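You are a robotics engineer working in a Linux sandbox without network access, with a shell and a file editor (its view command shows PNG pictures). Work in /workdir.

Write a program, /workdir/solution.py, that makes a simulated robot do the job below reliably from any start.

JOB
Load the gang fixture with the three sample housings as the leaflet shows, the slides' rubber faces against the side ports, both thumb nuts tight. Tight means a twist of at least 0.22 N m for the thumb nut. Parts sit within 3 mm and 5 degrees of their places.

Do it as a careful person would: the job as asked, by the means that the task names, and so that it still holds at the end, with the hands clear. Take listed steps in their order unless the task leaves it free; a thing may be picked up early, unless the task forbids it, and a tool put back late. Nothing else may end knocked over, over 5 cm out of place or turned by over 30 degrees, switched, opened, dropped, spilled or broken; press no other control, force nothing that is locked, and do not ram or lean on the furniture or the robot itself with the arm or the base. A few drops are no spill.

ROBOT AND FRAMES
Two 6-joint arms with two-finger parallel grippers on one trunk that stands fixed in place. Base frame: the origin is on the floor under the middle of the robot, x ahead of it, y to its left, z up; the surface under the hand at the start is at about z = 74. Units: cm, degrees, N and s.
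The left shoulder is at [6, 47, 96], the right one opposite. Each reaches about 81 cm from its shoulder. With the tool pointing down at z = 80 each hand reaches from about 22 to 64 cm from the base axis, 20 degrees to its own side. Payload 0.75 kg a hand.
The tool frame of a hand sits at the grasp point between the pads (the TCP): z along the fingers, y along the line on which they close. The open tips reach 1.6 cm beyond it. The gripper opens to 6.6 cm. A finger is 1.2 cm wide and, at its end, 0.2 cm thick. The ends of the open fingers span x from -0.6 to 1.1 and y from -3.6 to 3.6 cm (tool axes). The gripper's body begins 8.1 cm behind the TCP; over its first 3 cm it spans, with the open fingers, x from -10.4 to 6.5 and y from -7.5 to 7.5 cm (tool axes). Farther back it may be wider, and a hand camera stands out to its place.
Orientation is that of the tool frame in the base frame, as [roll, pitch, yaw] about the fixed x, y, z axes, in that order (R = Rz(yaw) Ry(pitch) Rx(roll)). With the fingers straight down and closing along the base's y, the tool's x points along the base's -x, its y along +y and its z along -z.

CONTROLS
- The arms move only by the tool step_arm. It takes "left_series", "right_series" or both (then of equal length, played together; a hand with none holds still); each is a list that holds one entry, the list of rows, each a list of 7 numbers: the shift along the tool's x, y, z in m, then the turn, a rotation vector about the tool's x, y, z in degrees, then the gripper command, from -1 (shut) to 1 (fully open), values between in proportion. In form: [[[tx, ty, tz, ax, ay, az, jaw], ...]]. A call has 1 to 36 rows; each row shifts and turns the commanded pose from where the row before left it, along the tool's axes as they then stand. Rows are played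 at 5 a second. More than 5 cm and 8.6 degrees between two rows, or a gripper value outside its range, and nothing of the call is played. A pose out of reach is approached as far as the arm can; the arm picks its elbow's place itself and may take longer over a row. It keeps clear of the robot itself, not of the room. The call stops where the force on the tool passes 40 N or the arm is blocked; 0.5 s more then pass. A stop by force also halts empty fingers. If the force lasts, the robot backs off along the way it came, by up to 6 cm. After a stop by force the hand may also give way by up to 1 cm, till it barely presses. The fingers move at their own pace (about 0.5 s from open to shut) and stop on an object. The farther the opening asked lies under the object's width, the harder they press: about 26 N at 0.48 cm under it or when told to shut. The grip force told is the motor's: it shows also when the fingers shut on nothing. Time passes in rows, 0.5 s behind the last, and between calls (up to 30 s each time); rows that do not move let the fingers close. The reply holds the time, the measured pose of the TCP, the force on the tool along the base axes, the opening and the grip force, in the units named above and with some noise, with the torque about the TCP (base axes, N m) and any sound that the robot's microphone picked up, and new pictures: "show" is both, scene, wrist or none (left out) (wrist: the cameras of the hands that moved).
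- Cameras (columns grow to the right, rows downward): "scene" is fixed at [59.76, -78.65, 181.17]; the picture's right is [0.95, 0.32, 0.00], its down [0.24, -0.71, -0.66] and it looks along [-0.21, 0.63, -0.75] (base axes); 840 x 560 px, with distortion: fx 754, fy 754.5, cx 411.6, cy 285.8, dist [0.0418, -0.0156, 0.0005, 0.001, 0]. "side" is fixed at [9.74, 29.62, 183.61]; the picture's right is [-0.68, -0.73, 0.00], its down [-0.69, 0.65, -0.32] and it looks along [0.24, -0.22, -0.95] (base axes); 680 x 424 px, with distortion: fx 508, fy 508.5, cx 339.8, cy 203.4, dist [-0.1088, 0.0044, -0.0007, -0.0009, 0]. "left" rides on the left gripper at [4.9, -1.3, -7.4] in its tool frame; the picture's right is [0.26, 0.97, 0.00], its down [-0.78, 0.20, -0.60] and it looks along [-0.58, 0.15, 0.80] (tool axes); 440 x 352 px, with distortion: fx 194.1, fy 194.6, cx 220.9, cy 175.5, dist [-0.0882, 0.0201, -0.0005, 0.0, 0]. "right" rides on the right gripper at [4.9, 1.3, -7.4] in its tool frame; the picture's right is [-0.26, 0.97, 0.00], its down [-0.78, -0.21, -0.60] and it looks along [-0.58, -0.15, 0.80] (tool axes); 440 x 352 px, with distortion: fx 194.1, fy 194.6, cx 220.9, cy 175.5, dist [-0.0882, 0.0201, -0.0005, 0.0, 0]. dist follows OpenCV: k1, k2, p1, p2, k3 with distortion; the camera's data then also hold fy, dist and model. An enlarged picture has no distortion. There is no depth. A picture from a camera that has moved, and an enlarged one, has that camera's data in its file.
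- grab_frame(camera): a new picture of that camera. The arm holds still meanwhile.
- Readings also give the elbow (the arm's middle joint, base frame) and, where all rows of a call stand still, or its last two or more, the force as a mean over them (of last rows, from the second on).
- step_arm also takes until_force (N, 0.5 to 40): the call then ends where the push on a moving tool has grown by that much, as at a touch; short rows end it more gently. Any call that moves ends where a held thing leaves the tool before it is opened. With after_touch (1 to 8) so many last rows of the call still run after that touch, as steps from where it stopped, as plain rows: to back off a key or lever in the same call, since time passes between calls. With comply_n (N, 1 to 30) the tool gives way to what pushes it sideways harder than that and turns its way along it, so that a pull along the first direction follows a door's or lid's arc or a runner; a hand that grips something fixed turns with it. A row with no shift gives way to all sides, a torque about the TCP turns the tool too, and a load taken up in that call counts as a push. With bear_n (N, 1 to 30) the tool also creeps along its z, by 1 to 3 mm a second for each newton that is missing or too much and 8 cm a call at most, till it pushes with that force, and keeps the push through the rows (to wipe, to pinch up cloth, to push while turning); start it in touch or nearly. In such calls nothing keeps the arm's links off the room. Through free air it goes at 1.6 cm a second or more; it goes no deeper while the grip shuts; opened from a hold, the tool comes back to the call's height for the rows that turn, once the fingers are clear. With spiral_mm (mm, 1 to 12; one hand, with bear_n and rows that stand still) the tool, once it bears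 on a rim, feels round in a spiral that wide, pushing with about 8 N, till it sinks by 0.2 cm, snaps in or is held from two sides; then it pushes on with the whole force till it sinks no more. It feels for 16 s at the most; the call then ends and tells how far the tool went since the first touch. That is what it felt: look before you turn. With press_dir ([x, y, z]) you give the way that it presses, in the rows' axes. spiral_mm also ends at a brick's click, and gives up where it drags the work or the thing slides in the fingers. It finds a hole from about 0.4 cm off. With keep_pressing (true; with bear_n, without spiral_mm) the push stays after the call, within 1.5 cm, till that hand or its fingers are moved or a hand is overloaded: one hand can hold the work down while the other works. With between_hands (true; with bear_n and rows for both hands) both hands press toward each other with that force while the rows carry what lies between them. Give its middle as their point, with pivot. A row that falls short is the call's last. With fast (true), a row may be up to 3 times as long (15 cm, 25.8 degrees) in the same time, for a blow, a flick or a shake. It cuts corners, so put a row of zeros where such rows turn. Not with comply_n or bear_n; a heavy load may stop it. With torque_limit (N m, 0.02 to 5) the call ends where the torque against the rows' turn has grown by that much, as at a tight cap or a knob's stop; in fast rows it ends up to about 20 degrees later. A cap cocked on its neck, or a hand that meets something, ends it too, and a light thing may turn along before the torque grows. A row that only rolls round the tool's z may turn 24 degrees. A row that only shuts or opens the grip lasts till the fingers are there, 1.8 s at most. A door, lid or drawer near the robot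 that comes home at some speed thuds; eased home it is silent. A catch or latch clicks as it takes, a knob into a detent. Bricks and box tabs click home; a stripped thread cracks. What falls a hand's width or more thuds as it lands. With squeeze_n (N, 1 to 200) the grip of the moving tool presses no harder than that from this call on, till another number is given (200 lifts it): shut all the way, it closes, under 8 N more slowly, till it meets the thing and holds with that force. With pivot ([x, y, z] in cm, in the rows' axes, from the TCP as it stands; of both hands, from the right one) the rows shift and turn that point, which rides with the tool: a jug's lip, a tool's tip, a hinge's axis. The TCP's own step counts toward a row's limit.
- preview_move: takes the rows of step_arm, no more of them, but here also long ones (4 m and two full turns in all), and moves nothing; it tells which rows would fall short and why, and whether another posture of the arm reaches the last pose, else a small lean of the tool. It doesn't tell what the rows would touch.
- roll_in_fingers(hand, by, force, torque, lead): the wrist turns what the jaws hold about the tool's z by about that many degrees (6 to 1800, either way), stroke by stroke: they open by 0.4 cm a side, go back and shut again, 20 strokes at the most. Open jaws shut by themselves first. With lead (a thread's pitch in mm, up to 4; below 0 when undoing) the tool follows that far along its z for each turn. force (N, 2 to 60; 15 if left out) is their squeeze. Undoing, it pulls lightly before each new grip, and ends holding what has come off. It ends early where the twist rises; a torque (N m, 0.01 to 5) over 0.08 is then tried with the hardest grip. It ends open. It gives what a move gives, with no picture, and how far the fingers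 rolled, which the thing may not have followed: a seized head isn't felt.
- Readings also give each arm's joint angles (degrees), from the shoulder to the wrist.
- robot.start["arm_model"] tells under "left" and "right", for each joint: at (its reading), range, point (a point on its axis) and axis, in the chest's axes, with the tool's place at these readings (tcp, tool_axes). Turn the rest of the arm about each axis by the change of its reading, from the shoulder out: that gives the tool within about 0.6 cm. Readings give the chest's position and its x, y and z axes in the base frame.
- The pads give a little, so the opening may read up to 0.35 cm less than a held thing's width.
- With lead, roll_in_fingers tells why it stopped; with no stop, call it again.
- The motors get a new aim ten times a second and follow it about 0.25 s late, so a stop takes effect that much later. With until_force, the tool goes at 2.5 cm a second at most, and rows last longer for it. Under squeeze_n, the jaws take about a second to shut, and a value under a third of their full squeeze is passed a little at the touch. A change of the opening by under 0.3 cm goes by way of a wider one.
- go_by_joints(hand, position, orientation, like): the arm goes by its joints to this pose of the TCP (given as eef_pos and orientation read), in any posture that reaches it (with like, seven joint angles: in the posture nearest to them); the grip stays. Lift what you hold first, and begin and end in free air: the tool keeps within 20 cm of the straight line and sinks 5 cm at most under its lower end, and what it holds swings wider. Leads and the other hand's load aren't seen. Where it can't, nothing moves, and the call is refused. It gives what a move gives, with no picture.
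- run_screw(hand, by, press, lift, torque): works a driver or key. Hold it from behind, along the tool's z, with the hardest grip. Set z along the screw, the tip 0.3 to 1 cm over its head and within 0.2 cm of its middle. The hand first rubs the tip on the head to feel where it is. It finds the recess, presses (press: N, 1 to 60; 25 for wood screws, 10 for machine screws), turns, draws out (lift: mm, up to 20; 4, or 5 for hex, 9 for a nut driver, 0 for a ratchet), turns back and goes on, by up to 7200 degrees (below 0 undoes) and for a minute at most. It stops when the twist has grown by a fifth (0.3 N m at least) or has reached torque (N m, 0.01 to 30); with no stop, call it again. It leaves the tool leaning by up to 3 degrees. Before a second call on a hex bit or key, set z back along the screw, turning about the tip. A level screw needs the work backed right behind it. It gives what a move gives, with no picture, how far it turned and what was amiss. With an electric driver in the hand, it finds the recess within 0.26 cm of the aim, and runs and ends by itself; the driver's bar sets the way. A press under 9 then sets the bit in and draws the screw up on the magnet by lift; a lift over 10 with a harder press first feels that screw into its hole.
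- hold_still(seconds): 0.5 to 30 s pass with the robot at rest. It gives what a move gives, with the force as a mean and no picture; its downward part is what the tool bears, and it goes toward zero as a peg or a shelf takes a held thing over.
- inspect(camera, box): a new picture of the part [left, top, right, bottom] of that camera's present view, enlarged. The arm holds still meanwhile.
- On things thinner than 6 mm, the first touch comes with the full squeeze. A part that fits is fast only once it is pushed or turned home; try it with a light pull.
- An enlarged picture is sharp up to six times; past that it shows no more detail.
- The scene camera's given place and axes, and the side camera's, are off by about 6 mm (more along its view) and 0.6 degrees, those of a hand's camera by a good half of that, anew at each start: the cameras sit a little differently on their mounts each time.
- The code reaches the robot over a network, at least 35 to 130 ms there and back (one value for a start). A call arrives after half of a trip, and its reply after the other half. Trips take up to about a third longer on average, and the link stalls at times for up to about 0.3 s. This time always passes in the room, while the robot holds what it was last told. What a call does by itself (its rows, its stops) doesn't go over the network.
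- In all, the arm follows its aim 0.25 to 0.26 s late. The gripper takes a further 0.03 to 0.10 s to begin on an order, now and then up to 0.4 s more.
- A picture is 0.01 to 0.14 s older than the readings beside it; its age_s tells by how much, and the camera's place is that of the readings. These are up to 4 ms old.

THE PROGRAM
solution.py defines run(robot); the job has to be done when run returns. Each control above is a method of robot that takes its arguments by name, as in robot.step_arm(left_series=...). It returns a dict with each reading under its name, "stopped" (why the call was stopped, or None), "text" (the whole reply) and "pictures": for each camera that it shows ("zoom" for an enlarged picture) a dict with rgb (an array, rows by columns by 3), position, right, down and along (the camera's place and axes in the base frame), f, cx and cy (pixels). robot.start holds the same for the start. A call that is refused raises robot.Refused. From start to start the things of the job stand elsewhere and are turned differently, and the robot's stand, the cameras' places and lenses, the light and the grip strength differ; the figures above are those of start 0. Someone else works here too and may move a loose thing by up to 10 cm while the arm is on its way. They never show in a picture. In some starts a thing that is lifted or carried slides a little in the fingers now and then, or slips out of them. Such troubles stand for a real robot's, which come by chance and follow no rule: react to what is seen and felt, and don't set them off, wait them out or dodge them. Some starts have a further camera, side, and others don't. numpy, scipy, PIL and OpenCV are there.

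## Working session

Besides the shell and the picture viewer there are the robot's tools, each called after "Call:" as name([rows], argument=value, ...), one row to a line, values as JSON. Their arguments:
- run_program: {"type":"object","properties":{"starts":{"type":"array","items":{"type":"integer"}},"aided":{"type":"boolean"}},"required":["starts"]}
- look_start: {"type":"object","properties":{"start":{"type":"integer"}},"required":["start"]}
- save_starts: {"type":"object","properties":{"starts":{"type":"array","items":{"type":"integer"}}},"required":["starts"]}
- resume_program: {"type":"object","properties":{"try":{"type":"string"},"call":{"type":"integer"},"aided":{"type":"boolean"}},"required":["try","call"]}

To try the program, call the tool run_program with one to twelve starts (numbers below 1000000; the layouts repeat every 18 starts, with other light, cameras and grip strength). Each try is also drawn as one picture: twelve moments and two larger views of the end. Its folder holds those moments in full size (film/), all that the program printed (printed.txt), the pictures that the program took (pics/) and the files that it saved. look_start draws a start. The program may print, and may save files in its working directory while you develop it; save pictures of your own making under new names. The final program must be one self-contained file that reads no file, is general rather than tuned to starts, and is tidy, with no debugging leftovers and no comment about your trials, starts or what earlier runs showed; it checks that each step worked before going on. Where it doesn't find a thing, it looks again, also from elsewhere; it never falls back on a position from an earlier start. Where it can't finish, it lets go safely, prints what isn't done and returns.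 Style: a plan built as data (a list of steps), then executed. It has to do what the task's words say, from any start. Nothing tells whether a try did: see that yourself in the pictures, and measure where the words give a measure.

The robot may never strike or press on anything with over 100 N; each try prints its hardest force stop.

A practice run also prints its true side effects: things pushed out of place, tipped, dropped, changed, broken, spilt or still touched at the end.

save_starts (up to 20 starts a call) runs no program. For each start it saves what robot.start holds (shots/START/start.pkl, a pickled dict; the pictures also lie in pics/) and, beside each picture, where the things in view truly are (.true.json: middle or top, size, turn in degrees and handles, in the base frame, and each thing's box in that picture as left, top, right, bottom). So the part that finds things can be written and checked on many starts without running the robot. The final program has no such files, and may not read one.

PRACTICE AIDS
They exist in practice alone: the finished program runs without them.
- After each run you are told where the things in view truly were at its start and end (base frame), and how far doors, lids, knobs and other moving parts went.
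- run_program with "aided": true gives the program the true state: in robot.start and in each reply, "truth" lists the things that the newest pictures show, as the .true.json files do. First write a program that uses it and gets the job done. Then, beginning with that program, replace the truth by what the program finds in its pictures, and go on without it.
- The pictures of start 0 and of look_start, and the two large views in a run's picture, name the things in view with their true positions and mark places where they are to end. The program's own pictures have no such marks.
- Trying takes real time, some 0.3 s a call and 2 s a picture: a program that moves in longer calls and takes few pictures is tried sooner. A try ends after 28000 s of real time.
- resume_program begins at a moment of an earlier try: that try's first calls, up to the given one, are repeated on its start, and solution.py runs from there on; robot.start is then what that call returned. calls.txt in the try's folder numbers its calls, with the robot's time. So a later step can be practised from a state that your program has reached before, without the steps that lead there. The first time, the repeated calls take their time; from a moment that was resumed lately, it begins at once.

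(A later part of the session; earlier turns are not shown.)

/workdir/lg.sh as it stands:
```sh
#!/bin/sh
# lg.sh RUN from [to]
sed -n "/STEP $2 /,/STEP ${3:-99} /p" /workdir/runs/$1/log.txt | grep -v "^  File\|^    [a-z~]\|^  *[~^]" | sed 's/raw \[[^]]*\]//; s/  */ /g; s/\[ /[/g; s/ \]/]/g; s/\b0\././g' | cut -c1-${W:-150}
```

```bash
cd /workdir && W=170 ./lg.sh 045_start84 3 7 | head -70; echo ------; W=170 ./lg.sh 045_start93 9 | head -50
```

```text
STEP 3 fetch bar t 126.1 cpu 39.9 MB 257
 carry left bar [-17.66 8.65 .02] to None [-13. 20. .] sweep None tilt 7 yaw 180 w 3.0 cost 11.1 t 110.6
 look 24 bar 0 [-.12 .04 -.01 .01 .01 1.33] .09 15 .62
 look 24 bar 1 [2.11 .43 -.11 .35 -.19 -.38] .71 111 8.17
 short 1.14 34.6
 TRUTH bar centre [-16.2 17.3 .6] believed [-15.55 9.08 .52] foot .0 yaw -74.0 tilt 0
!! fetch: the left hand has met something t 169.0
 carry left bar [-15.55 9.08 -.08] to None [-13. 20. .] sweep None tilt 16 yaw 180 w 3.0 cost 9.07 t 172.8
 look 25 bar 0 [.33 .19 -.01 .02 .01 -1.18] .19 35 1.96
 look 25 bar 1 [1.85 -.5 .08 -.28 -.28 -.08] .77 139 6.51
 line up [.01 -.02 -.14]
 width 2.98 3.0 [-.01 .04 -.07]
 look 26 bar 0 [.07 .13 .08 -.02 .05 -.22] .46 87 1.52
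 look 26 bar 1 [.05 .09 -.23 -6.71 1.63 .57] .63 128 4.04
 TRUTH bar centre [-10.8 28.7 3.2] believed [-12.99 20.17 4.33] foot .0 yaw -104.0 tilt 9
!! fetch: the bar has slid in the fingers t 185.7
 carry left bar [-13.01 20.1 3.73] to None [-11.5 23. .] sweep None tilt 23 yaw 179 w 3.0 cost 7.51 t 187.2
 look 27 bar 0 [-.01 .01 -.06 -.11 .25 -.58] .41 83 .97
 look 27 bar 1 [-.01 .01 -.01 -7.28 1.98 -.05] .72 136 6.47
 TRUTH bar centre [-9.2 31.3 3.1] believed [-11.55 22.75 4.26] foot .0 yaw -105.0 tilt 8
!! fetch: the bar has slid in the fingers t 190.0
 carry left bar [-11.56 22.67 3.66] to None [-11.5 23. .] sweep None tilt 30 yaw 179 w 3.0 cost 7.95 t 191.4
 look 28 bar 0 [-. .02 -.14 .02 .31 -.61] .5 94 1.61
 look 28 bar 1 [. . -.01 -7.96 2.28 -.28] .77 139 1.54
 TRUTH bar centre [-9. 31.4 2.9] believed [-11.45 22.85 3.99] foot .0 yaw -105.0 tilt 8
!! fetch: the bar has slid in the fingers t 194.1
 carry left bar [-11.47 22.77 3.4] to None [-11.5 23. .] sweep None tilt 39 yaw 180 w 3.0 cost 8.69 t 198.1
 look 29 bar 0 [.01 .04 -.1 .07 .32 -.5] .49 89 1.09
 look 29 bar 1 [. .03 -.04 -8.28 2.65 -.18] .83 166 11.09
 TRUTH bar centre [-9.2 31.4 3.1] believed [-11.57 22.88 4.26] foot .0 yaw -105.0 tilt 8
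!! fetch: the bar has slid in the fingers t 200.8
STEP 4 fetch sleeve nipple t 205.8 cpu 45.72 MB 257
STEP 5 fetch nut t 205.8 cpu 47.54 MB 257
STEP 6 load right housing t 205.8 cpu 49.04 MB 257
!! load: the right housing is not in its seat t 205.8
!! load: the right housing is not in its seat t 214.0
!! load: the right housing is not in its seat t 217.9
!! load: the right housing is not in its seat t 221.7
!! load: the right housing is not in its seat t 225.6
!! load: the right housing is not in its seat t 229.4
!! load: the right housing is not in its seat t 233.2
!! load: the right housing is not in its seat t 237.0
!! load: the right housing is not in its seat t 240.9
!! load: the right housing is not in its seat t 244.9
!! load: the right housing is not in its seat t 248.8
FAILED
------
STEP 9 load middle slide t 329.7 cpu 47.07 MB 265
 carry right slide [-4.47 -23.8 .73] to None [-11.5 -10. .] sweep None tilt 8 yaw 90 w 4.38 cost 21.29 t 260.4
 look 43 slide 0 [.05 -.09 -.11 .05 .09 .37] .84 216 1.15
 line up [.07 .17 .08]
 width 4.34 4.38 [.02 .16 .1]
 look 44 slide 0 [.03 .02 .04 .33 -.18 -.3] .82 211 1.44
 look 44 slide 1 [.03 -.04 .04 1.11 -.15 .25] .82 223 1.02
 short .2 .1
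 line up [.11 -.11 .04]
 set down [.16 .15 -.07]
 look 45 slide 0 [-.4 -.2 .01 .05 .25 .58] .81 249 3.34
 TRUTH slide centre [-12. -10.2 5.3] believed [-11.9 -10.2 5.31] foot .0 yaw -89.0 tilt 0
 carry left slide [-11.93 -10.19 .01] to middle slide [6.65 . 2.2] sweep None tilt 53 yaw 74 w 4.5 cost 12.92 t 336.7
 look 46 slide 0 [.1 .11 .12 -.11 .01 .53] .69 247 1.52
 look 46 slide 1 [.2 .09 .11 -.32 -.32 -2.79] .71 256 1.39
 line up [-.09 -.15 .08]
 width 4.47 4.5 [-.1 -.13 .05]
 look 47 slide 0 [.08 .02 .03 -.82 -.01 .42] .73 214 2.21
 look 47 slide 1 [-.02 .04 .04 -1.09 -1.54 -.8] .73 218 2.26
 look 48 fixture 0 [. . . . . .] .0 0 .0
 look 48 fixture 1 [. . . . . .] .0 0 .0
 short .81 -2.9
 short .63 -2.7
 short .73 .7
 line up [-.25 .29 -.73]
 line up [-.05 .12 .31]
 line up [-.2 -.12 .33]
 short .28 -1.5
 short .3 -2.9
 short .32 -2.2
 line up [.07 -.01 -.32]
 line up [-.13 -.12 .32]
 trim [-.22 -.12 -8.97]
 insert .9 [-.58 .03 -8.95] [-.8, 1.0, 4.4]
 insert 1.3 [-.7 .11 -8.88] [.8, -.9, 7.5]
 look 49 slide 0 [-.2 .02 -. 1.32 .06 -.79] .67 199 6.74
 look 49 slide 1 [-.25 .01 .01 1.48 -.52 -.66] .7 196 10.04
 look 50 fixture 0 [. . . . . .] .0 0 .0
 look 50 fixture 1 [. . . . . .] .0 0 .0
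 short .52 -2.5
 short .2 -2.0
 line up [-.22 .02 .38]
 line up [.07 .02 .26]
 line up [-.07 -.01 .38]
 line up [-.01 -.08 -.08]
 insert .9 [-.16 -.04 -8.93] [9.1, -10.3, .1]
 insert .9 [-.39 .15 -8.89] [-6.7, 7.2, 1.4]
 insert 1.3 [-.39 .14 -8.89] [-.3, -.2, 5.0]
 look 51 slide 0 [-.01 -.03 .04 1.04 -. -.63] .57 163 3.06
 look 51 slide 1 [.56 -. -.08 .6 11.21 .29] .7 190 6.11
```

```bash
cd /workdir && cat src/g_plan.py src/h_bench.py
```

```text
# ---------------------------------------------------------------- planning

class Terrain:
    """Height maps of all that stands in the way, widened by about 0.1, 0.7 and 1.9 cm."""

    CELL, LOW, SIZE = 0.2, np.array([-60.0, -66.0]), np.array([520, 690])

    def __init__(self, bulk):
        heights = np.zeros(self.SIZE, np.float32)
        for planes, middle, radius in zip(bulk.planes, bulk.middles, bulk.radii):
            (i, j), (k, m) = self.cells(middle - radius - 0.3), self.cells(middle + radius + 0.3) + 1
            x, y = (self.LOW[axis] + self.CELL * np.arange(*span) for axis, span in enumerate(((i, k), (j, m))))
            top, bottom = np.full((k - i, m - j), np.inf), np.full((k - i, m - j), -np.inf)
            for a, b, c, d in np.unique(planes, axis=0):
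                level = (0.1 * np.hypot(a, b) - a * x[:, None] - b * y - d) / (c + 1e-9)
                top, bottom = (np.minimum(top, level), bottom) if c + 1e-9 > 0 else (top, np.maximum(bottom, level))
            heights[i:k, j:m] = np.maximum(heights[i:k, j:m], np.where(top > bottom, top, 0))
        disc = (np.hypot(*np.mgrid[-3:4, -3:4]) < 3.3).astype(np.uint8)
        self.maps = [heights, cv2.dilate(heights, disc), cv2.dilate(heights, disc, iterations=3)]

    def cells(self, points):
        return np.clip((points[..., :2] - self.LOW) / self.CELL + 0.5, 0, self.SIZE - 1).astype(int)

    def heights(self, points):
        return self.maps[0][tuple(np.moveaxis(self.cells(points), -1, 0))]

    def gaps(self, poses, points, *widenings):
        """For each widening, how high the points are above the terrain at each pose."""
        if poses.size * len(points) > 1e7:
            return np.concatenate([self.gaps(part, points, *widenings) for part in np.array_split(poses, 2)], 1)
        points = apply_each(poses, points)
        cells = self.cells(points) @ [self.SIZE[1], 1]
        return [(points[..., 2] - self.maps[k].ravel()[cells]).min(-1) for k in widenings]

    def crowding(self, tools, shape):
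        """A cost for how near the gripper comes to things at these poses; infinite where it touches."""
        costs = np.full(len(tools), np.inf)
        free = self.gaps(tools, shape.corners, 0)[0] > -0.02
        tips, near_tips = self.gaps(tools[free], shape.tips, 0, 1)
        body, near_body = self.gaps(tools[free], shape.body, 1, 2)
        closeness = 0.5 * (near_tips < -0.02) + np.clip(1.5 - near_body, 0, 1.5)
        costs[free] = np.where((tips > -0.02) & (body > 0.45), closeness, np.inf)
        return costs


def grip_costs(hand, kind, grips, poses, rises, terrain):
    """How hard it is to have a thing in the hand at these poses, by pose, symmetry and grip."""
    tools = np.array(poses)[:, None, None] @ kind.symmetries[:, None] @ np.array([grip.T for grip in grips])
    costs, widths = np.full(tools.shape[:3], np.inf), np.array([round(grip.width + PLAY, 1) for grip in grips])
    upright = tools[..., 2, 2] < -0.45
    costs[upright] = reach_costs(hand, tools[upright], np.array(rises)[np.nonzero(upright)[0], None])
    for width in set(widths):
        chosen = np.isfinite(costs) & (widths == width)
        costs[chosen] += terrain.crowding(tools[chosen], gripper(hand.sign, width))
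    return costs + [grip.cost / 2 for grip in grips]


def reach_costs(hand, tools, rise):
    """How hard it is for the arm to come straight down to these tool poses."""
    q, spare = hand.joints(tools)
    spare = np.minimum(spare, hand.joints(shifted(tools, rise * UP))[1])
    tilt = np.degrees(np.arccos(np.clip(-tools[..., 2, 2], -1, 1)))
    costs = (tilt / 30) ** 2 + 2.5 * np.exp(-np.maximum(spare, 0) / 7) + (q[..., 3] / 70) ** 2 + (q[..., 5] / 150) ** 2
    return np.where(spare > 0, costs, np.inf)


def free_places(kind, rest, terrain, count):
    """Some poses in which a thing could be set down on the table for a while."""
    yaws = np.arange(0, 360 / len(kind.symmetries) if rest[2, 2] ** 2 > 0.9 else 360, 15)
    spots = grid([[-22, -40], [12, 41]], 1.5)
    poses = pose(spots[:, None], rot_z(yaws)).reshape(-1, 4, 4) @ rest
    outline = thinned(apply(inverse(rest), apply(rest, kind.surface) * [1, 1, 0]), 1.5)
    order = np.random.default_rng(0).exponential(size=len(poses)) * (1 + (poses[:, 1, 3] / 15) ** 2)
    poses = poses[np.argsort(order)[:30 * count]]
    free = (terrain.gaps(poses, outline, 2)[0] > -0.05) & (apply_each(poses, outline)[..., 0].min(1) > TABLE_EDGE + 1.5)
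    return poses[free][:count]


def find_route(hand, goal, terrain):
    """A way in joint space to the goal that arches over all that stands between."""
    start, points = hand.q, hand.outline()
    share = np.linspace(0, 1, 13 + int(abs(goal - start).max() / 1.5))[:, None]
    line, arch = start + (goal - start) * share ** 2 * (3 - 2 * share), 4 * share * (1 - share)
    lifts = np.outer([2, 5, 9, 14, 20, 28, 38], [0, -1, 0, 0, 1, 0])
    detours = np.random.default_rng(0).normal([0, -25, 20, 0, 5, 0], [20, 15, 20, 15, 20, 30], (60, 6))
    for bends in (lifts, detours):
        ways = np.clip(line + arch * bends[:, None], np.minimum(hand.LOW, line), np.maximum(hand.HIGH, line))
        tight, wide = terrain.gaps(hand.true_pose(ways), points, 0, 2)
        free = (tight >= np.minimum(0.5, tight[:, [0, -1]].min(1, keepdims=True) - 0.05)).all(1)
        costs = (np.clip(2.5 - wide, 0, 2.5) * arch[:, 0]).mean(1) * 150 + np.linalg.norm(bends, axis=1)
        if free.any():
            return ways[np.where(free, costs, np.inf).argmin()][1:]
    raise Trouble(f"no free way for the {hand.side} arm")


# ---------------------------------------------------------------- the bench as the robot knows it

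SHELF_EDGE = 53
WALLS = Bulk([box_corners((-60, 45), (61, 70), (0, 90)), box_corners((-60, -12.5), (SHELF_EDGE, 70), (0, 90))])
UNSURVEYED = Bulk([box_corners((-26, 45), (-66, 60), (0, 15)),
                   np.vstack([box_corners((9, 45), (-45, 45), (0,)), box_corners((24, 45), (-45, 45), (27,))])])
ROBOT_PLATE = Bulk([box_corners((-20, 17.8), (-65, 65), (77, 83.6))])
SCORE = itemgetter(0)
INVENTORY = {HOUSING: 3, SLIDE: 3, BAR: 1, LEAFLET: 1, SLEEVE: 3, NIPPLE: 3, NUT: 2, NIPPLE_HOLDER: 1}


class Thing:
    """A thing on the bench. Its surety is the evidence so far that it does not lie the other way round.

    Mishaps count the vain tries to pick it up, blurs the pictures in which it did not show clearly.
    """

    SURE = 0.3

    def __init__(self, kind, T):
        self.kind, self.T, self.missing, self.mishaps, self.blurs = kind, T, False, 0, 0
        self.surety = 0.1 if kind.small else self.SURE
        self.held = self.grip = self.seat = self.wrench = None

    def lost(self, why):
        """Note that the thing's place is no longer known; gives the trouble to raise."""
        if self.seat and self.seat.thing is self:
            self.seat.thing = None
        self.held, self.seat, self.missing = None, None, True
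        return Trouble(f"a {self.kind.name} {why}")

    @property
    def middle(self):
        return apply(self.T, self.kind.shape.middle)

    @property
    def corners(self):
        return apply(self.T, self.kind.shape.corners)


class Bench:
    """Keeps track of the things, and moves the hands among them to look."""

    def __init__(self, robot):
        self.hands = [Hand(robot, side) for side in ("left", "right")]
        self.things, self.views, self.surveyed = [Thing(FIXTURE, pose())], [], False
        self.random = np.random.default_rng(1)

    def all(self, kind):
        return [thing for thing in self.things if thing.kind is kind]

    def bulk(self, without=()):
        return sum((thing.kind.shape.bulk.at(thing.T) for thing in self.things
                    if thing not in without and not thing.missing), Bulk())

    def room(self):
        return WALLS + ROBOT_PLATE.at(self.hands[0].base())

    def terrain(self, without=(), unknown=True):
        bulk = self.bulk(without) + self.room()
        return Terrain(bulk + UNSURVEYED if unknown and not self.surveyed else bulk)

    def expose(self, views, without=()):
        """Give the views their cameras' true places, and all that may hide something in them."""
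        others = self.bulk(without)
        for view in views:
            tool = view.hand.true_pose(view.q)
            view.T, view.blockers = tool @ view.hand.mount, view.hand.fingers(view.width).at(tool) + others
        return views

    def travel(self, hand, goal):
        """Take a hand through free air to these joint readings, after the other hand has made room."""
        for other in self.hands:
            if other is not hand and abs(other.q - other.rest).max() > 8:
                self.travel_alone(other, other.rest)
        self.travel_alone(hand, goal)

    def travel_alone(self, hand, goal):
        if not hand.in_step:
            hand.synchronise()
        hand.follow(find_route(hand, goal, self.terrain([hand.load])), 3.6)

    def viewpoints(self, hand, lowest):
        """Some random joint readings, with their tool poses, at which the hand looks down from free air."""
        q = self.random.uniform([-75, 2, 30, -55, 22, -130], [75, 55, 120, 55, 112, 130], (20000, 6))
        tools = hand.true_pose(q)
        cameras = tools @ hand.mount
        keep = (abs(tools[:, 2, 3] - lowest - 5) < 5) & (tools[:, 2, 2] < -0.6) & (cameras[:, 2, 2] < -0.55)
        keep &= (abs(tools[:, 1, 3]) < 45) & (tools[:, 0, 3] > -32) & (q[:, 0] < hand.HIGH[0] - 5)
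        keep[keep] = self.terrain().gaps(tools[keep], gripper(hand.sign, hand.OPEN).body, 2)[0] > 3
        return q[keep], tools[keep]

    def look_from(self, hand, q, points=None):
        """A picture, past the open fingers of an empty hand, from these joint readings."""
        hand.opening = hand.OPEN
        self.travel(hand, q)
        return hand.snap(points)

    def calibrate(self, hand):
        """Look at the fixture from several sides till the arm's true kinematics are known."""
        if hand is not self.hands[0]:
            hand.stand = self.hands[0].base()
        views, failures, centre = [], 0, 3 * UP
        for _ in range(24):
            q, tools = self.viewpoints(hand, 28 if len(hand.sightings) < 2 else 20)
            shown = hand.would_see(tools, FIXTURE.probes(pose())[0] * (1.0 if hand.sightings else 1.6)).mean(1)
            J = hand.slopes(q, centre) / np.repeat([0.06, 0.15], 3)[:, None]
            gains = np.linalg.slogdet(np.eye(6) + J @ hand.doubt @ np.swapaxes(J, 1, 2))[1] * bool(hand.sightings)
            gains += 8 * shown - 0.1 * np.linalg.norm(tools[:, :3, 3] - centre, axis=1) - abs(q - hand.q).max(1) / 120
            views.append(self.look_from(hand, q[gains.argmax()]))
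            if len(views) == 1:
                hand.learn_mount(views)
            hand.table_colour = table_colour(self.expose(views, self.things))
            if hand.sightings:
                fit = fit_shape(views[-1:], FIXTURE.shape, pose(), hand.spread(hand.q, centre), centre, tries=150)
            else:
                fit = self.first_sighting(views[-1], centre)
            log(hand.side, "calibration view", hand.q, fit.share, fit.count)
            if fit.share > 0.55 and fit.count > 100:
                hand.sight(views[-1], fit)
                failures = 0
            elif (failures := failures + 1) % 3 == 0:
                hand.sightings = []
                hand.calibrate()
            if len(hand.sightings) == 7:
                hand.learn_mount(views)
                hand.calibrate()
                hand.keep_elbow_within(SHELF_EDGE - 5.5)
                self.views += views
                return
        raise Trouble(f"the {hand.side} camera does not find the fixture")

    def first_sighting(self, view, centre):
        """Search a whole picture for the fixture: roughly by its dark nests, then by its edges."""
        places = grid([[-20, -25], [20, 25]], 1.0)
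        place = places[Evidence(NEST_BLOCK, pose(), [view]).rate(pose(places)).argmax()]
        ray, spread = unit(place + centre - view.eye), np.diag([1, 1, 1, 2, 2, 3.0]) ** 2
        spread[:3, :3] += 4 * np.outer(ray, ray)
        fits = [fit_shape([view], FIXTURE.shape, pose(start), spread, start + centre, tries=200)
                for start in place + grid([[-6, -7.5], [7, 8]], 3.0)]
        return max(fits, key=lambda fit: fit.share * (fit.count > 100))

    def scan(self, hand, area, count, earlier=()):
        """Take pictures of an area of the table, each of what the ones before have shown least."""
        points = grid(area, max(1.5, np.ptp(area, axis=0).max() / 18))
        points[:, 2] = self.terrain(unknown=False).heights(points) + 1
        points = points[points[:, 2] < (14 if self.surveyed else 2.5)]
        views, tried = list(earlier), np.zeros(len(points))
        for _ in range(count):
            seen = sum(view.sees(points) * nearness(view.eye, points) for view in self.expose(views))
            q, tools = (part[:600] for part in self.viewpoints(hand, 19))
            shown = hand.would_see(tools, points) * nearness((tools @ hand.mount)[:, None, :3, 3], points)
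            best = (shown @ np.exp(-seen - tried) * (1 - abs(q - hand.q).max(1) / 600)).argmax()
            views.append(self.look_from(hand, q[best]))
            tried += shown[best] / 2
        return views[len(earlier):]

    def survey(self):
        """Look over the table, again and from elsewhere if need be, till all things on it are known."""
        for needed in (0.7, 0.65, 0.6):
            for hand in self.hands:
                half = np.array([[-24.0, -10], [24, 50]]) * [1, -hand.sign]
                self.views += self.scan(hand, np.sort(half, axis=0), 5, self.views)
            for kind, count in INVENTORY.items():
                area = [[10, -20], [32, 20]] if kind is LEAFLET else WORK_AREA
                while len(self.all(kind)) < count:
                    score, T = recognise(kind, area, self.expose(self.views), self.bulk())
                    if score < needed:
                        break
                    if kind.small and T[2, 2] < 0.9:
                        T = max((needed, T), self.study(kind, T, self.views), key=SCORE)[1]
                    self.things.append(Thing(kind, T))
            missing = [kind for kind, count in INVENTORY.items() if len(self.all(kind)) < count]
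            if not missing:
                break
        if any(kind.grips for kind in missing):
            raise Trouble("not all found: " + ", ".join(kind.name for kind in missing))
        for slide in self.all(SLIDE):
            self.find_rubber(slide, self.views)
        slides = np.array([slide.T for slide in self.all(SLIDE)])
        self.things.append(Thing(SLIDE_HOLDER, pose(slides[:, :3, 3].mean(0) * [1, 1, 0], slides[0, :3, :3])))
        self.surveyed = True

    def guesses(self, kind, last, area, views, seats):
        """Scores and poses, the best first, for a thing last known in this pose: at rest, aslant or in a seat."""
        others = self.bulk(self.all(HOLDERS.get(kind)))
        found = [recognise(kind, area, self.expose(views), others, enough=np.inf)]
        if found[0][0] < 1:
            found += [recognise(kind, area, views, others, level, np.inf) for level in self.ledges(kind, area)]
            likely = [last] + ([seat.T for seat in seats] if kind.small else [T for score, T in found[:2] if score > 0.2])
            found += [recognise_aslant(kind, T, views) for T in likely] + [judge(kind, seat.T, views) for seat in seats]
        log("   guesses", kind.name, [round(float(pair[0]), 2) for pair in found])
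        return sorted(found, key=SCORE, reverse=True)

    def study(self, kind, T, views, seats=()):
        """A score and the pose, after a close look, for a thing that the views seem to show in pose T."""
        views += self.expose([self.look_at(apply(T, kind.shape.corners))])
        if not kind.small:
            return judge(kind, T, views)[0], T
        return self.guesses(kind, T, apply(T, kind.shape.middle)[:2] + [[-2], [2]], views[-1:], seats)[0]

    def search(self, thing, seats):
        """Look for a missing thing in ever wider areas around its last known place, and in these seats."""
        kind, views, last = thing.kind, [], thing.middle
        hands = sorted(self.hands, key=lambda hand: norm(apply(hand.base(), hand.shoulder) - last))
        for radius, counts, needed in ((8, (2, 0), 0.9), (14, (2, 2), 0.85), (28, (4, 3), 0.8), (99, (5, 5), 0.75)):
            area = np.clip([last[:2] - radius, last[:2] + radius], *WORK_AREA)
            for hand, count in zip(hands, counts):
                views += self.scan(hand, area, 0 if hand.load else count, views)
            log("   search", kind.name, radius)
            for score, T in self.guesses(kind, thing.T, area, views, seats)[:2]:
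                if score > 0.6 and (score < 1 or kind.small):
                    score, T = self.study(kind, T, views, seats)
                if score > needed - 0.1 * kind.small:
                    log("   found", T[:3, 2:].T.ravel())
                    thing.T, thing.missing, thing.surety = T, False, Thing(kind, T).surety
                    if kind is SLIDE and not self.find_rubber(thing, views, ends=2):
                        thing.surety = 0.0
                    return
        raise Trouble(f"a {kind.name} is not to be found", 5)

    def look_at(self, points, along=-UP, without=()):
        """An enlarged picture of these points, by the hand that can best look at them about along this direction."""
        middle, bulk, choices = points.mean(0), self.bulk(without), []
        for hand in self.hands:
            q, tools = self.viewpoints(hand, 17)
            eyes = (tools @ hand.mount)[:, :3, 3]
            shown = hand.would_see(tools, spread_out(points, 12)).mean(1)
            merits = shown * nearness(eyes, middle) * (1 + unit(middle - eyes) @ along)
            choices += [(merits[k] * (1.1 - bulk.hides(eyes[k], points).mean()), hand, q[k])
                        for k in np.argsort(-merits)[:25] if not hand.load]
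        _, hand, q = max(choices, key=SCORE)
        return self.look_from(hand, q, middle + 1.2 * (points - middle))

    def ledges(self, kind, area):
        """The heights of the flat tops in an area that a thing may have fallen on, and on which it would show."""
        heights = self.terrain().heights(grid(area, 0.5))
        levels = (PLATE,) if kind is NUT else (PLATE, FLOOR, 3.2)
        return [level for level in levels if (abs(heights - level) < 0.4).sum() > 30]

    def find_rubber(self, slide, views, ends=1):
        """Turn a slide's pose so that its rubber lies where the views show it; says whether they do show it."""
        self.expose(views, [slide])
        poses = [slide.T @ end @ pose(R=rot_z(yaw)) for end in (pose(), end_over(10.6))[:ends] for yaw in (0, 180)]
        shown = np.array([rubber_shown(T, views) for T in poses])
        slide.T = poses[(np.minimum(shown, 0.6) + 0.3 * np.maximum(shown, 0) + [0.1 * T[2, 2] for T in poses]).argmax()]
        log("   rubber", shown, slide.T[:3, :3:2].T.ravel())
        return shown.max() > 0.3

    def look_for_rubber(self, slide):
        """Look at a standing slide from both sides, to see on which face and at which end its rubber is."""
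        views = []
        for face in (slide.T, slide.T @ pose(R=rot_z(180))):
            views.append(self.look_at(slide.corners, 3 * face[:3, 0], [slide]))
            if self.find_rubber(slide, views, ends=2):
                break
        slide.surety = Thing.SURE
```

```bash
cd /workdir && W=170 ./lg.sh 045_start93 9 | sed -n 50,58p; echo -----; W=150 ./lg.sh 045_start89 15 | grep -v "judge\|line up\|insert\|short\|trim" | head -90
```

```text
 look 51 slide 1 [.56 -. -.08 .6 11.21 .29] .7 190 6.11
 TRUTH slide centre [4.7 .7 18.9] believed [5.06 .84 19.03] foot 13.5 yaw -90.0 tilt 9
 TRUTH slide centre [-9.3 -24.6 5.9] believed [5.06 .84 19.03] foot .6 yaw -81.0 tilt 0
 TRUTH slide centre [-14. -25.3 5.9] believed [5.06 .84 19.03] foot .6 yaw -81.0 tilt 0
!! load: the slide has slid in the fingers t 435.5
!! load: no way to put the slide down t 438.1
!! load: no way to put the slide down t 442.3
!! load: no way to put the slide down t 446.4
!! load: no way to put the slide down t 450.3
-----
STEP 15 load left nipple t 674.8 cpu 77.15 MB 317
 carry right nipple [-12.68 -26.9 .] to left nipple [-.97 9. 9.94] sweep None tilt 35 yaw 90 w 2.2 cost 5.56 t 674.8
 ends .1 .89 .76
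 look 76 nipple 0 [-. .03 -.03 -. -.02 .] .88 175 .1
 width 2.01 2.2 [.05 .02 .12]
 ends .24 .9 .59
 look 77 nipple 0 [-.03 .03 .02 -.01 -.05 .04] .87 119 .29
 look 78 fixture 0 [-.03 -.09 .02 -.1 .11 .04] .69 312 1.06
 look 78 fixture 1 [-.03 -.09 .04 -.13 .18 .09] .69 315 .95
 look 78 sleeve 0 [-.1 .14 -.02 .01 .01 -.] .78 80 1.36
 look 79 fixture 0 [-.04 -.02 -.01 -.04 .08 .03] .77 664 .33
 look 79 sleeve 0 [.03 .1 -.05 -. . -.] .86 48 .7
 look 79 nipple 0 [-.04 -.11 .25 .56 .05 .] .78 48 2.23
 put off .28 .56
 TRUTH nipple centre [-.9 9. 11.8] believed [-.97 9. 11.79] foot 10.0 yaw -179.0 tilt 0
STEP 16 load middle nipple t 714.4 cpu 79.08 MB 317
 carry right nipple [9.97 -15.51 .11] to middle nipple [-.97 . 9.94] sweep None tilt 20 yaw 90 w 2.2 cost 1.63 t 714.4
 ends .1 .9 .76
 look 80 nipple 0 [.18 .13 -.08 .03 .02 -.] .9 202 1.05
 width 2.05 2.2 [-.1 -.02 -.11]
 ends .24 .7 .55
 look 81 nipple 0 [.07 .05 .01 -.02 -.01 .02] .73 125 .53
 look 82 fixture 0 [-.07 -.02 .1 .03 .02 -.15] .58 372 1.5
 look 82 fixture 1 [-.1 -.02 .12 .03 .05 -.17] .59 376 .66
 look 82 sleeve 0 [.03 .05 -.02 .01 -.01 -.] .87 100 .19
 look 83 fixture 0 [-.06 -.04 .08 -.02 .02 -.18] .62 400 1.41
 look 83 fixture 1 [-.07 -.04 .1 -.04 .02 -.2] .61 388 .68
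 look 83 sleeve 0 [-.03 .08 . -.01 -. -.] .84 56 .36
 look 83 nipple 0 [-.03 .01 .17 .17 -.37 .] .75 72 .9
 put off .17 .41
 TRUTH nipple centre [-1. .1 11.8] believed [-.97 . 11.79] foot 10.0 yaw 47.0 tilt 0
STEP 17 load right nipple t 746.0 cpu 82.91 MB 317
 carry right nipple [-8.16 -25.42 1.27] to right nipple [-.97 -9. 9.94] sweep None tilt 56 yaw 90 w 2.2 cost 9.37 t 746.0
 ends .1 .9 .64
 look 84 nipple 0 [.06 .04 -.13 -. .01 .51] .63 143 1.25
 look 84 nipple 1 [.14 .05 -.17 -.13 .47 .86] .88 201 1.75
 width 2.07 2.2 [-.05 .07 -.06]
 look 85 nipple 0 [-.02 .03 . .2 .03 -.1] .68 113 .23
 look 85 nipple 1 [-.01 .06 -.1 -.9 -1.49 .13] .89 146 .31
 look 86 fixture 0 [-.07 -.01 .07 .13 .09 -.06] .73 454 1.32
 look 86 sleeve 0 [-.1 -.1 -.05 -. .01 .] .89 34 1.19
 look 87 fixture 0 [-.03 -.02 -.03 .04 .01 -.03] .8 736 .19
 look 87 sleeve 0 [-.07 -.1 -.01 -.01 -.01 .] .68 37 .63
 look 87 nipple 0 [-.05 -.17 .03 .1 -.29 .] .93 79 .87
 put off .18 .3
 TRUTH nipple centre [-1. -9.2 11.8] believed [-.97 -9. 11.79] foot 10.0 yaw -85.0 tilt 0
STEP 18 load bar t 785.5 cpu 85.44 MB 317
 carry left bar [-16.09 5.2 -.09] to bar [-1.03 . 12.43] sweep None tilt 8 yaw 180 w 3.0 cost 3.5 t 429.4
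 look 88 bar 0 [.11 -.05 . . .01 -.05] .38 65 .15
 look 88 bar 1 [-2.9 .72 .06 -. .01 -.05] .76 94 14.04
 width .01 3.0 [.06 .43 -1.14]
 TRUTH bar centre [-19.9 -1.3 .6] believed [-18.99 5.92 .56] foot .0 yaw -89.0 tilt 0
!! load: a bar was missed t 825.1
 search bar 8
 candidate bar [-19.99 -1.3 -.04] 1 -179 .99 .89 236.15 1.19 True
 guesses bar [1.19]
 found [. . 1. -19.99 -1.3 .]
 TRUTH bar centre [-19.9 -1.3 .6] believed [-19.99 -1.3 .6] foot .0 yaw -89.0 tilt 0
 carry left bar [-19.99 -1.3 .] to None [8. 29. .] sweep None tilt 7 yaw 180 w 3.0 cost 12.35 t 834.5
 look 91 bar 0 [.02 .02 -.04 -.11 .06 .19] .71 139 .35
 look 91 bar 1 [.01 .08 -.06 -.17 .28 .21] .73 142 .55
 width 3.04 3.0 [-.07 .14 -.09]
 look 92 bar 0 [.05 .05 -.18 .09 .18 .05] .8 139 2.11
 set down [.26 .02 -.21]
 set down [.18 .03 -.23]
 set down [.07 .07 -.2]
 look 93 bar 0 [-.05 .02 .12 .17 .04 -.86] .93 157 1.75
 TRUTH bar centre [7.9 29. .6] believed [7.95 29.02 .72] foot .0 yaw 179.0 tilt 0
 carry left bar [7.95 29.02 .12] to bar [-1.03 . 12.43] sweep None tilt 0 yaw 180 w 3.0 cost .25 t 873.5
 look 94 bar 0 [-.02 -. .08 -.03 .06 -.03] .91 152 .58
 width 2.98 3.0 [-.1 .07 -.05]
 look 95 bar 0 [.02 -. -.17 -.06 -.03 .24] .81 115 1.49
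 look 96 fixture 0 [.07 -.03 .01 . -.02 -.01] .68 81 .28
 look 96 fixture 1 [.06 .64 -.12 .08 -. -.05] .76 80 2.95
 TRUTH bar centre [3.7 8.6 40.9] believed [-3.86 17.86 42.93] foot 35.9 yaw 103.0 tilt 18
!! load: the left arm does not reach that far t 1009.2
 carry left bar [-3.86 17.88 42.33] to bar [-1.03 . 12.43] sweep None tilt 0 yaw 180 w 3.0 cost .19 t 1010.0
 look 97 bar 0 [.11 -.07 -.14 -.3 -.09 -.21] .85 128 2.72
 look 98 fixture 0 [.25 -.4 .07 -.33 -.2 -.21] .69 181 14.61
 look 98 fixture 1 [.28 -.43 .12 -.24 -.16 -.22] .67 196 3.74
 TRUTH bar centre [2.8 11.7 49.1] believed [3.33 9.69 42.38] foot 42.4 yaw 97.0 tilt 29
!! load: the left arm does not reach that far t 1111.3
 carry left bar [3.5 9.59 41.81] to bar [-1.03 . 12.43] sweep None tilt 0 yaw 180 w 3.0 cost .19 t 1112.2
 look 99 bar 0 [.01 -.08 . .17 . -.06] .86 130 .47
 look 100 fixture 0 [-.14 .05 .08 .08 .02 .01] .73 242 1.87
 look 100 fixture 1 [-.18 .04 .14 .11 .02 .06] .73 243 .79
 look 101 fixture 0 [-.12 .07 -.04 .08 .03 -.21] .62 66 1.91
 look 101 fixture 1 [-.17 .09 . .06 -. -.24] .66 70 .91
 look 101 bar 0 [.01 .01 .01 -.09 -.01 .22] .42 2 .04
 look 101 bar 1 [.13 .07 -.31 2.39 -3.6 .8] .87 10 1.3
```

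```bash
cd /workdir && cat src/d_find.py; cat show.py t64.py
```

```text
# ---------------------------------------------------------------- finding things by colour and shape

TABLE_EDGE = -25.0
WORK_AREA = np.array([[TABLE_EDGE, -52], [32, 49]])


def grid(area, step):
    """Points on the table, step apart."""
    x, y = np.meshgrid(*(np.arange(low, high, step) for low, high in np.transpose(area)))
    return np.stack([x.ravel(), y.ravel(), np.zeros(x.size)], 1)


def table_colour(views):
    points = grid(WORK_AREA * [0.8, 0.9], 2.0)
    seen = [sample(view.rgb, view.project(points[view.sees(points)])) for view in views if view.sees(points).any()]
    return np.log(np.percentile(np.vstack(seen), 58, axis=0) + 8).astype(np.float32)


class Evidence:
    """Where some pictures show the colour of a kind of thing that rests in a given way."""

    def __init__(self, kind, rest, views):
        self.kind, self.rest, self.views, self.images = kind, rest, views, []
        self.inside, self.beside = kind.probes(rest)
        for view in views:
            image = kind.tint(view.colours(view.hand.table_colour))
            pixels = np.stack(np.meshgrid(*(np.linspace(0, n - 1, n // 6) for n in view.size)), -1)
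            ends = view.on_level(pixels, self.inside[:, 2].mean()).reshape(-1, 3)
            hidden = view.blockers.hides(view.eye, ends).reshape(pixels.shape[:2])
            image[cv2.resize(hidden.astype(np.float32), tuple(view.size)) > 0.2] = np.nan
            self.images.append(np.pad(image, 1, constant_values=np.nan))

    def at(self, points):
        """For each picture, how well these points show the colour; NaN where it doesn't show them."""
        values = []
        for view, image in zip(self.views, self.images):
            pixels = np.clip(view.project(points) + 1.5, 0, view.size + 1).astype(int)
            values.append(image[pixels[..., 1], pixels[..., 0]])
        return np.array(values)

    def cover(self, points):
        values = self.at(points)
        counts = np.isfinite(values).sum(0)
        shares = np.nansum(values, 0) / (counts + 0.01)
        return (shares ** 2.5).sum(-1) / np.sqrt((counts > 0).sum(-1) * points.shape[-2] + 0.01)

    def rate(self, places):
        """How well the colour fills the thing at these places, less how much of it lies beside."""
        spill = np.nan_to_num(np.fmin.reduce(self.at(apply_each(places, self.beside))))
        return self.cover(apply_each(places, self.inside)) - spill.mean(-1)

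    def search(self, area, count):
        """The best few distinct poses in which the thing could rest within the area, with their ratings."""
        kind, random = self.kind, np.random.default_rng(0)
        step, widest = min(0.45 + 0.06 * kind.size, 1.5), (20 if kind is LEAFLET else 180)
        seeds = grid(area, step)
        covers = self.cover(seeds[:, None] + self.inside[:10] * UP)
        seeds = seeds[covers > max(0.1, np.sort(covers)[-500:][0])]
        turning = len(kind.symmetries) < 3 or abs(self.rest[2, 2]) < 0.9
        turn_step = (10 if kind.size > 20 else 20 if kind.size > 5 else 45) * turning
        places = pose(seeds[:, None], rot_z(np.arange(-widest, widest, turn_step) if turning else [0.0])).reshape(-1, 4, 4)
        ratings = np.concatenate([[]] + [self.rate(places[k:k + 1000]) for k in range(0, len(places), 1000)])
        found = []
        while len(found) < count and ratings.max(initial=0) > 0.1:
            first = T = places[ratings.argmax()]
            for scale in (1, 0.7, 0.4, 0.2):
                steps = np.vstack([np.zeros(4), scale * random.normal(size=(30, 4))])
                trials = T @ pose(steps[:, :3] * [0.6 * step, 0.6 * step, 0], rot_z(steps[:, 3] * turn_step / 2))
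                rated = self.rate(trials)
                T = trials[rated.argmax()]
            found.append((float(rated.max()), T @ self.rest))
            for near in (first, T):
                alike = abs(places[:, :3, 0] @ near[:3, 0]) > 0.8
                ratings[alike & (np.linalg.norm(places[:, :3, 3] - near[:3, 3], axis=1) < 2.1 * step)] = 0
        return found


def nearness(eye, points):
    return np.minimum(1, 34 / np.linalg.norm(points - eye, axis=-1)) ** 3


def nearest_views(views, points):
    return sorted(views, key=lambda view: -view.f[0] * view.sees(points) @ nearness(view.eye, points))[:4]


def recognise(kind, area, views, others, level=0.0, enough=0.9):
    """A score and the pose for the most convincing thing of a kind that the views show at rest, clear of the others."""
    best, best_score, best_rating = None, 0.0, 0.0
    shift, swing = 0.3 + 0.025 * kind.size, 3 + 3 * (kind.size < 20) + 8 * kind.small
    for rest in shifted(np.array(kind.rests), level * UP):
        evidence, upright = Evidence(kind, rest, views), rest[2, 2] > 0.99
        grounded = kind.small and not (upright and kind in HOLDERS)
        for rating, rough in evidence.search(area, 8 if kind.size < 40 else 14):
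            if rating < best_rating - 0.1:
                break
            near = nearest_views(views, apply(rough @ inverse(rest), evidence.inside))
            for flip in (0, 180) if kind is HOUSING or abs(rest[2, 2]) < 0.5 else (0,):
                start = twisted(rough, np.r_[0, 0, 0, 0, 0, flip], apply(rough, kind.shape.middle))
                fit = fit_shape(near, kind.shape, start, [shift, shift, 0.12 if grounded else 0.3, 0.4, 0.4, swing], tries=100)
                place = fit.T @ inverse(rest)
                rating, convincing = float(evidence.rate(place[None])[0]), fit.share > 0.55 and fit.count > 20
                score = fit.share + 0.3 * (rating - (not convincing) - grounded * max(abs(place[2, 3]) - 0.15, 0))
                score -= 0.06 * (kind.small and not upright)
                inside = apply(place, evidence.inside)
                clear = (others.gaps(inside, 1) < 0).mean() < 0.15
                borne = not level or (others.gaps(inside * (X + Y) + (level - 0.3) * UP, 1) < 0).mean() > 0.15
                if score > 0.7 and clear: log("   candidate", kind.name, fit.T[:3, 3], round(fit.T[2, 2]), round(heading(fit.T[:, 0])), rating, fit.share, fit.count, score, borne)
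                if clear and borne and score > best_score:
                    flat = pose(place[:3, 3] * [1, 1, place[2, 3] > 0 and not grounded], rot_z(heading(place[:, 0])))
                    best, best_score, best_rating = flat @ rest, score, rating * convincing
        if best_score > enough:
            break
    return best_score, best


def judge(kind, T, views):
    """A score and the fitted pose for a thing that lies about as in pose T."""
    views = nearest_views(views, apply(T, kind.shape.corners))
    fit = fit_shape(views, kind.shape, T, [0.25, 0.25, 0.3, 3, 3, 3], tries=100)
    rating = float(Evidence(kind, fit.T, views).rate(pose()[None])[0])
    log("   judge", kind.name, fit.T[:3, 3], rating, fit.share, fit.count)
    return fit.share + 0.3 * rating - 0.3 * (fit.count < 20 or rating < 0.1), fit.T


def recognise_aslant(kind, T, views):
    """A score and the pose for a thing that leans on something, somewhere about the pose T."""
    near, middle = nearest_views(views, apply(T, kind.shape.corners)), apply(T, kind.shape.middle)
    hunt, turns = (swing_shape, [16, 16, 4]) if kind.small else (hunt_shape, [90, 90, 50])
    return judge(kind, hunt(near, kind.shape, T, np.diag([0.4, 0.4, 0.6, *turns]), middle).T, views)


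RUBBER = 1.2 * circle(8) @ rot_y(90) + [-0.66, 0, 7]


def rubber_shown(T, views):
    """From -1 (red) to 1 (black): what the views show where a slide in this pose has its rubber."""
    spot, votes = apply(T, RUBBER), [0.0]
    for view in views:
        seen = view.sees(spot) & (unit(spot - view.eye) @ T[:3, 0] > 0.25)
        if seen.any():
            colours = view.colours(view.hand.table_colour)
            votes += list(sample(NUT.tint(colours) - SLIDE.tint(colours), view.project(spot[seen])).ravel())
    return float(np.mean(votes))
from dev import *
import sys
def show(items,out='tmp/show.png'):
    ims=[]; cache_={}; n=len(items); cols=min(3,n) if n!=4 else 2; k=1.0 if n not in(1,2,4) else 1.45
    for run,num in items:
        if run not in cache_: cache_[run]=restore(run)
        v=cache_[run].views[num]; im=None; kk=k*440/v.size[0]
        if hasattr(v,'fitted'):
            name_,T0,T1=v.fitted[:3]; tool=v.hand.true_pose(v.q); v.blockers=Bulk.of(*v.fitted[3]) if len(v.fitted)>3 else v.hand.fingers(v.width).at(tool)
            im=overlay(v,KINDS[name_].shape,T0,kk,(255,0,255),step=5/kk); im=overlay(v,KINDS[name_].shape,T1,kk,im=im,step=3/kk)
        else: im=cv2.resize((255*(v.rgb/255.)**.6).astype(np.uint8)[...,::-1].copy(),None,fx=kk,fy=kk)
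        im=cv2.resize(im,(int(440*k),int(352*k))); cv2.putText(im,f'{run[9:]}:{num}',(5,20),0,.7,(0,255,255),2); ims.append(im)
    while len(ims)%cols: ims.append(0*ims[0])
    cv2.imwrite(out,np.vstack([np.hstack(ims[i:i+cols]) for i in range(0,len(ims),cols)]))
if __name__=='__main__':
    items=[]
    for a in sys.argv[1:]:
        if 'start' in a: run=a
        else: items.append((run,int(a)))
    show(items)
from dev import *
import sys
run=sys.argv[1]; nums=list(map(int,sys.argv[2:]))
S=load(f'runs/{run}/state.pkl'); print({k:np.exp(d['table_colour'])-8 for k,d in S['hands'].items()})
F=open(f'runs/{run}/views.pkl','rb'); ims=[]
while len(ims)<len(nums):
    d=pickle.load(F)
    if d['number'] in nums: im=cv2.resize(cv2.imdecode(d['jpg'],1)[...,::-1].copy(),(440,352)); cv2.putText(im,f"{d['number']} {d['side']}",(5,20),0,.7,(0,255,255),2); ims.append(im)
while len(ims)%3: ims.append(0*ims[0])
cv2.imwrite('tmp/show.png',np.vstack([np.hstack(ims[i:i+3]) for i in range(0,len(ims),3)]))
```

```bash
cd /workdir && W=150 ./lg.sh 045_start89 18 | sed -n '/look 93 /,/look 99 /p'; ls runs/045_start89; grep -n "" runs/045_start89/calls.txt | sed -n '520,610p' | cut -c1-200
```

```text
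 look 93 bar 0 [-.05 .02 .12 .17 .04 -.86] .93 157 1.75
 TRUTH bar centre [7.9 29. .6] believed [7.95 29.02 .72] foot .0 yaw 179.0 tilt 0
 carry left bar [7.95 29.02 .12] to bar [-1.03 . 12.43] sweep None tilt 0 yaw 180 w 3.0 cost .25 t 873.5
 look 94 bar 0 [-.02 -. .08 -.03 .06 -.03] .91 152 .58
 line up [.28 -.34 .12]
 short .44 2.6
 short .23 2.6
 line up [-.09 .07 -.07]
 width 2.98 3.0 [-.1 .07 -.05]
 look 95 bar 0 [.02 -. -.17 -.06 -.03 .24] .81 115 1.49
 look 96 fixture 0 [.07 -.03 .01 . -.02 -.01] .68 81 .28
 look 96 fixture 1 [.06 .64 -.12 .08 -. -.05] .76 80 2.95
 short 17.42 .4
 short 28.68 1.6
 short 16.58 .7
 line up [-7.68 -15.41 -17.13 5.48 -12.46 -16.04]
 short 15.49 -.1
 short 15.31 -.1
 short 14.85 -2.9
 line up [-8.73 -14.87 -15.74 3.32 -12.38 -13.95]
 short 14.45 .1
 short 13.91 -2.6
 short 13.85 .1
 line up [-7.9 -11.78 -15.29 1.99 -10.03 -12.42]
 short 13.39 -.7
 short 13.15 .6
 short 12.9 .4
 line up [-6.99 -8.95 -14.73 .85 -7.72 -11.07]
 short 12.31 1.5
 short 12.11 .0
 short 11.82 1.0
 line up [-5.72 -6.34 -13.97 -.04 -5.51 -9.67]
 trim [-4.6 -7.88 -26.73]
 insert .9 [-4.67 -8.46 -27.19] [6.2, -6.0, -.1]
 TRUTH bar centre [3.7 8.6 40.9] believed [-3.86 17.86 42.93] foot 35.9 yaw 103.0 tilt 18
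!! load: the left arm does not reach that far t 1009.2
 carry left bar [-3.86 17.88 42.33] to bar [-1.03 . 12.43] sweep None tilt 0 yaw 180 w 3.0 cost .19 t 1010.0
 look 97 bar 0 [.11 -.07 -.14 -.3 -.09 -.21] .85 128 2.72
 look 98 fixture 0 [.25 -.4 .07 -.33 -.2 -.21] .69 181 14.61
 look 98 fixture 1 [.28 -.43 .12 -.24 -.16 -.22] .67 196 3.74
 short 17.89 2.2
 short 31.55 -4.6
 short 16.96 -.5
 line up [-7.65 -9.47 -20.66 -.27 -7.65 -13.26]
 short 16.91 -1.7
 short 16.62 -.2
 short 16.35 .9
 line up [-7.92 -9.54 -20.39 -.44 -7.51 -12.32]
 short 15.76 .2
 short 15.35 .3
 short 15.15 .7
 line up [-6.17 -8.02 -18.29 -.85 -6.9 -12.01]
 short 14.46 .5
 short 14.17 -.1
 short 13.84 .4
 line up [-4.04 -6.18 -16.29 -.87 -5.62 -11.39]
 short 28.59 -7.0
 short 18.67 -1.7
 short 32.19 -3.1
 line up [-5.51 -12.61 -36.86 -1.83 -10.92 -27.53]
 TRUTH bar centre [2.8 11.7 49.1] believed [3.33 9.69 42.38] foot 42.4 yaw 97.0 tilt 29
!! load: the left arm does not reach that far t 1111.3
 carry left bar [3.5 9.59 41.81] to bar [-1.03 . 12.43] sweep None tilt 0 yaw 180 w 3.0 cost .19 t 1112.2
 look 99 bar 0 [.01 -.08 . .17 . -.06] .86 130 .47
calls.txt
film
film.png
log.txt
pics
printed.txt
solution.py
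state.pkl
step10.pkl
step11.pkl
step12.pkl
step13.pkl
step14.pkl
step15.pkl
step16.pkl
step17.pkl
step18.pkl
step3.pkl
step4.pkl
step5.pkl
step6.pkl
step7.pkl
step8.pkl
step9.pkl
views.pkl
520:520 804.5 s step_arm
521:521 805.9 s step_arm
522:522 807.2 s step_arm
523:523 808.6 s step_arm
524:524 809.4 s step_arm
525:525 810.8 s step_arm
526:526 812.1 s step_arm
527:527 813.5 s step_arm
528:528 814.3 s step_arm
529:529 815.5 s step_arm
530:530 816.9 s step_arm
531:531 818.3 s step_arm
532:532 819.2 s step_arm
533:533 820.4 s step_arm
534:534 821.7 s step_arm
535:535 823.1 s step_arm
536:536 824.1 s step_arm
537:537 825.1 s step_arm
538:538 825.2 s grab_frame
539:539 826.2 s step_arm
540:540 827.6 s step_arm
541:541 829.0 s step_arm
542:542 829.9 s step_arm
543:543 832.5 s step_arm
544:544 832.6 s grab_frame
545:545 834.5 s step_arm
546:546 834.5 s grab_frame
547:547 834.8 s grab_frame
548:548 843.5 s step_arm
549:549 843.6 s inspect
550:550 845.5 s step_arm
551:551 846.9 s step_arm
552:552 848.2 s step_arm
553:553 849.4 s step_arm
554:554 850.6 s step_arm
555:555 851.6 s step_arm
556:556 852.4 s step_arm
557:557 853.8 s step_arm
558:558 858.4 s step_arm
559:559 858.5 s inspect
560:560 860.1 s step_arm
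561:561 861.5 s step_arm
562:562 862.9 s step_arm
563:563 864.2 s step_arm
564:564 865.8 s step_arm
565:565 867.2 s step_arm
566:566 868.8 s step_arm
567:567 869.8 s step_arm
568:568 870.8 s step_arm
569:569 872.1 s step_arm
570:570 873.5 s step_arm
571:571 873.6 s inspect
572:572 873.7 s grab_frame
573:573 875.4 s step_arm
574:574 875.5 s inspect
575:575 876.9 s step_arm
576:576 878.5 s step_arm
577:577 879.9 s step_arm
578:578 881.1 s step_arm
579:579 882.3 s step_arm
580:580 883.0 s step_arm
581:581 883.8 s step_arm
582:582 884.8 s step_arm
583:583 885.6 s step_arm
584:584 887.0 s step_arm
585:585 890.6 s step_arm
586:586 890.7 s inspect
587:587 890.8 s inspect
588:588 892.1 s step_arm
589:589 892.9 s step_arm
590:590 893.7 s step_arm
591:591 898.1 s step_arm
592:592 899.5 s step_arm
593:593 900.5 s step_arm
594:594 901.2 s step_arm
595:595 906.6 s step_arm
596:596 908.2 s step_arm
597:597 909.0 s step_arm
598:598 915.3 s step_arm
599:599 923.1 s step_arm
600:600 923.9 s step_arm
601:601 931.7 s step_arm
602:602 932.4 s step_arm
603:603 937.6 s step_arm
604:604 945.4 s step_arm
605:605 952.7 s step_arm
606:606 959.7 s step_arm
607:607 964.3 s step_arm
608:608 971.1 s step_arm
609:609 977.6 s step_arm
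610:610 984.0 s step_arm
```

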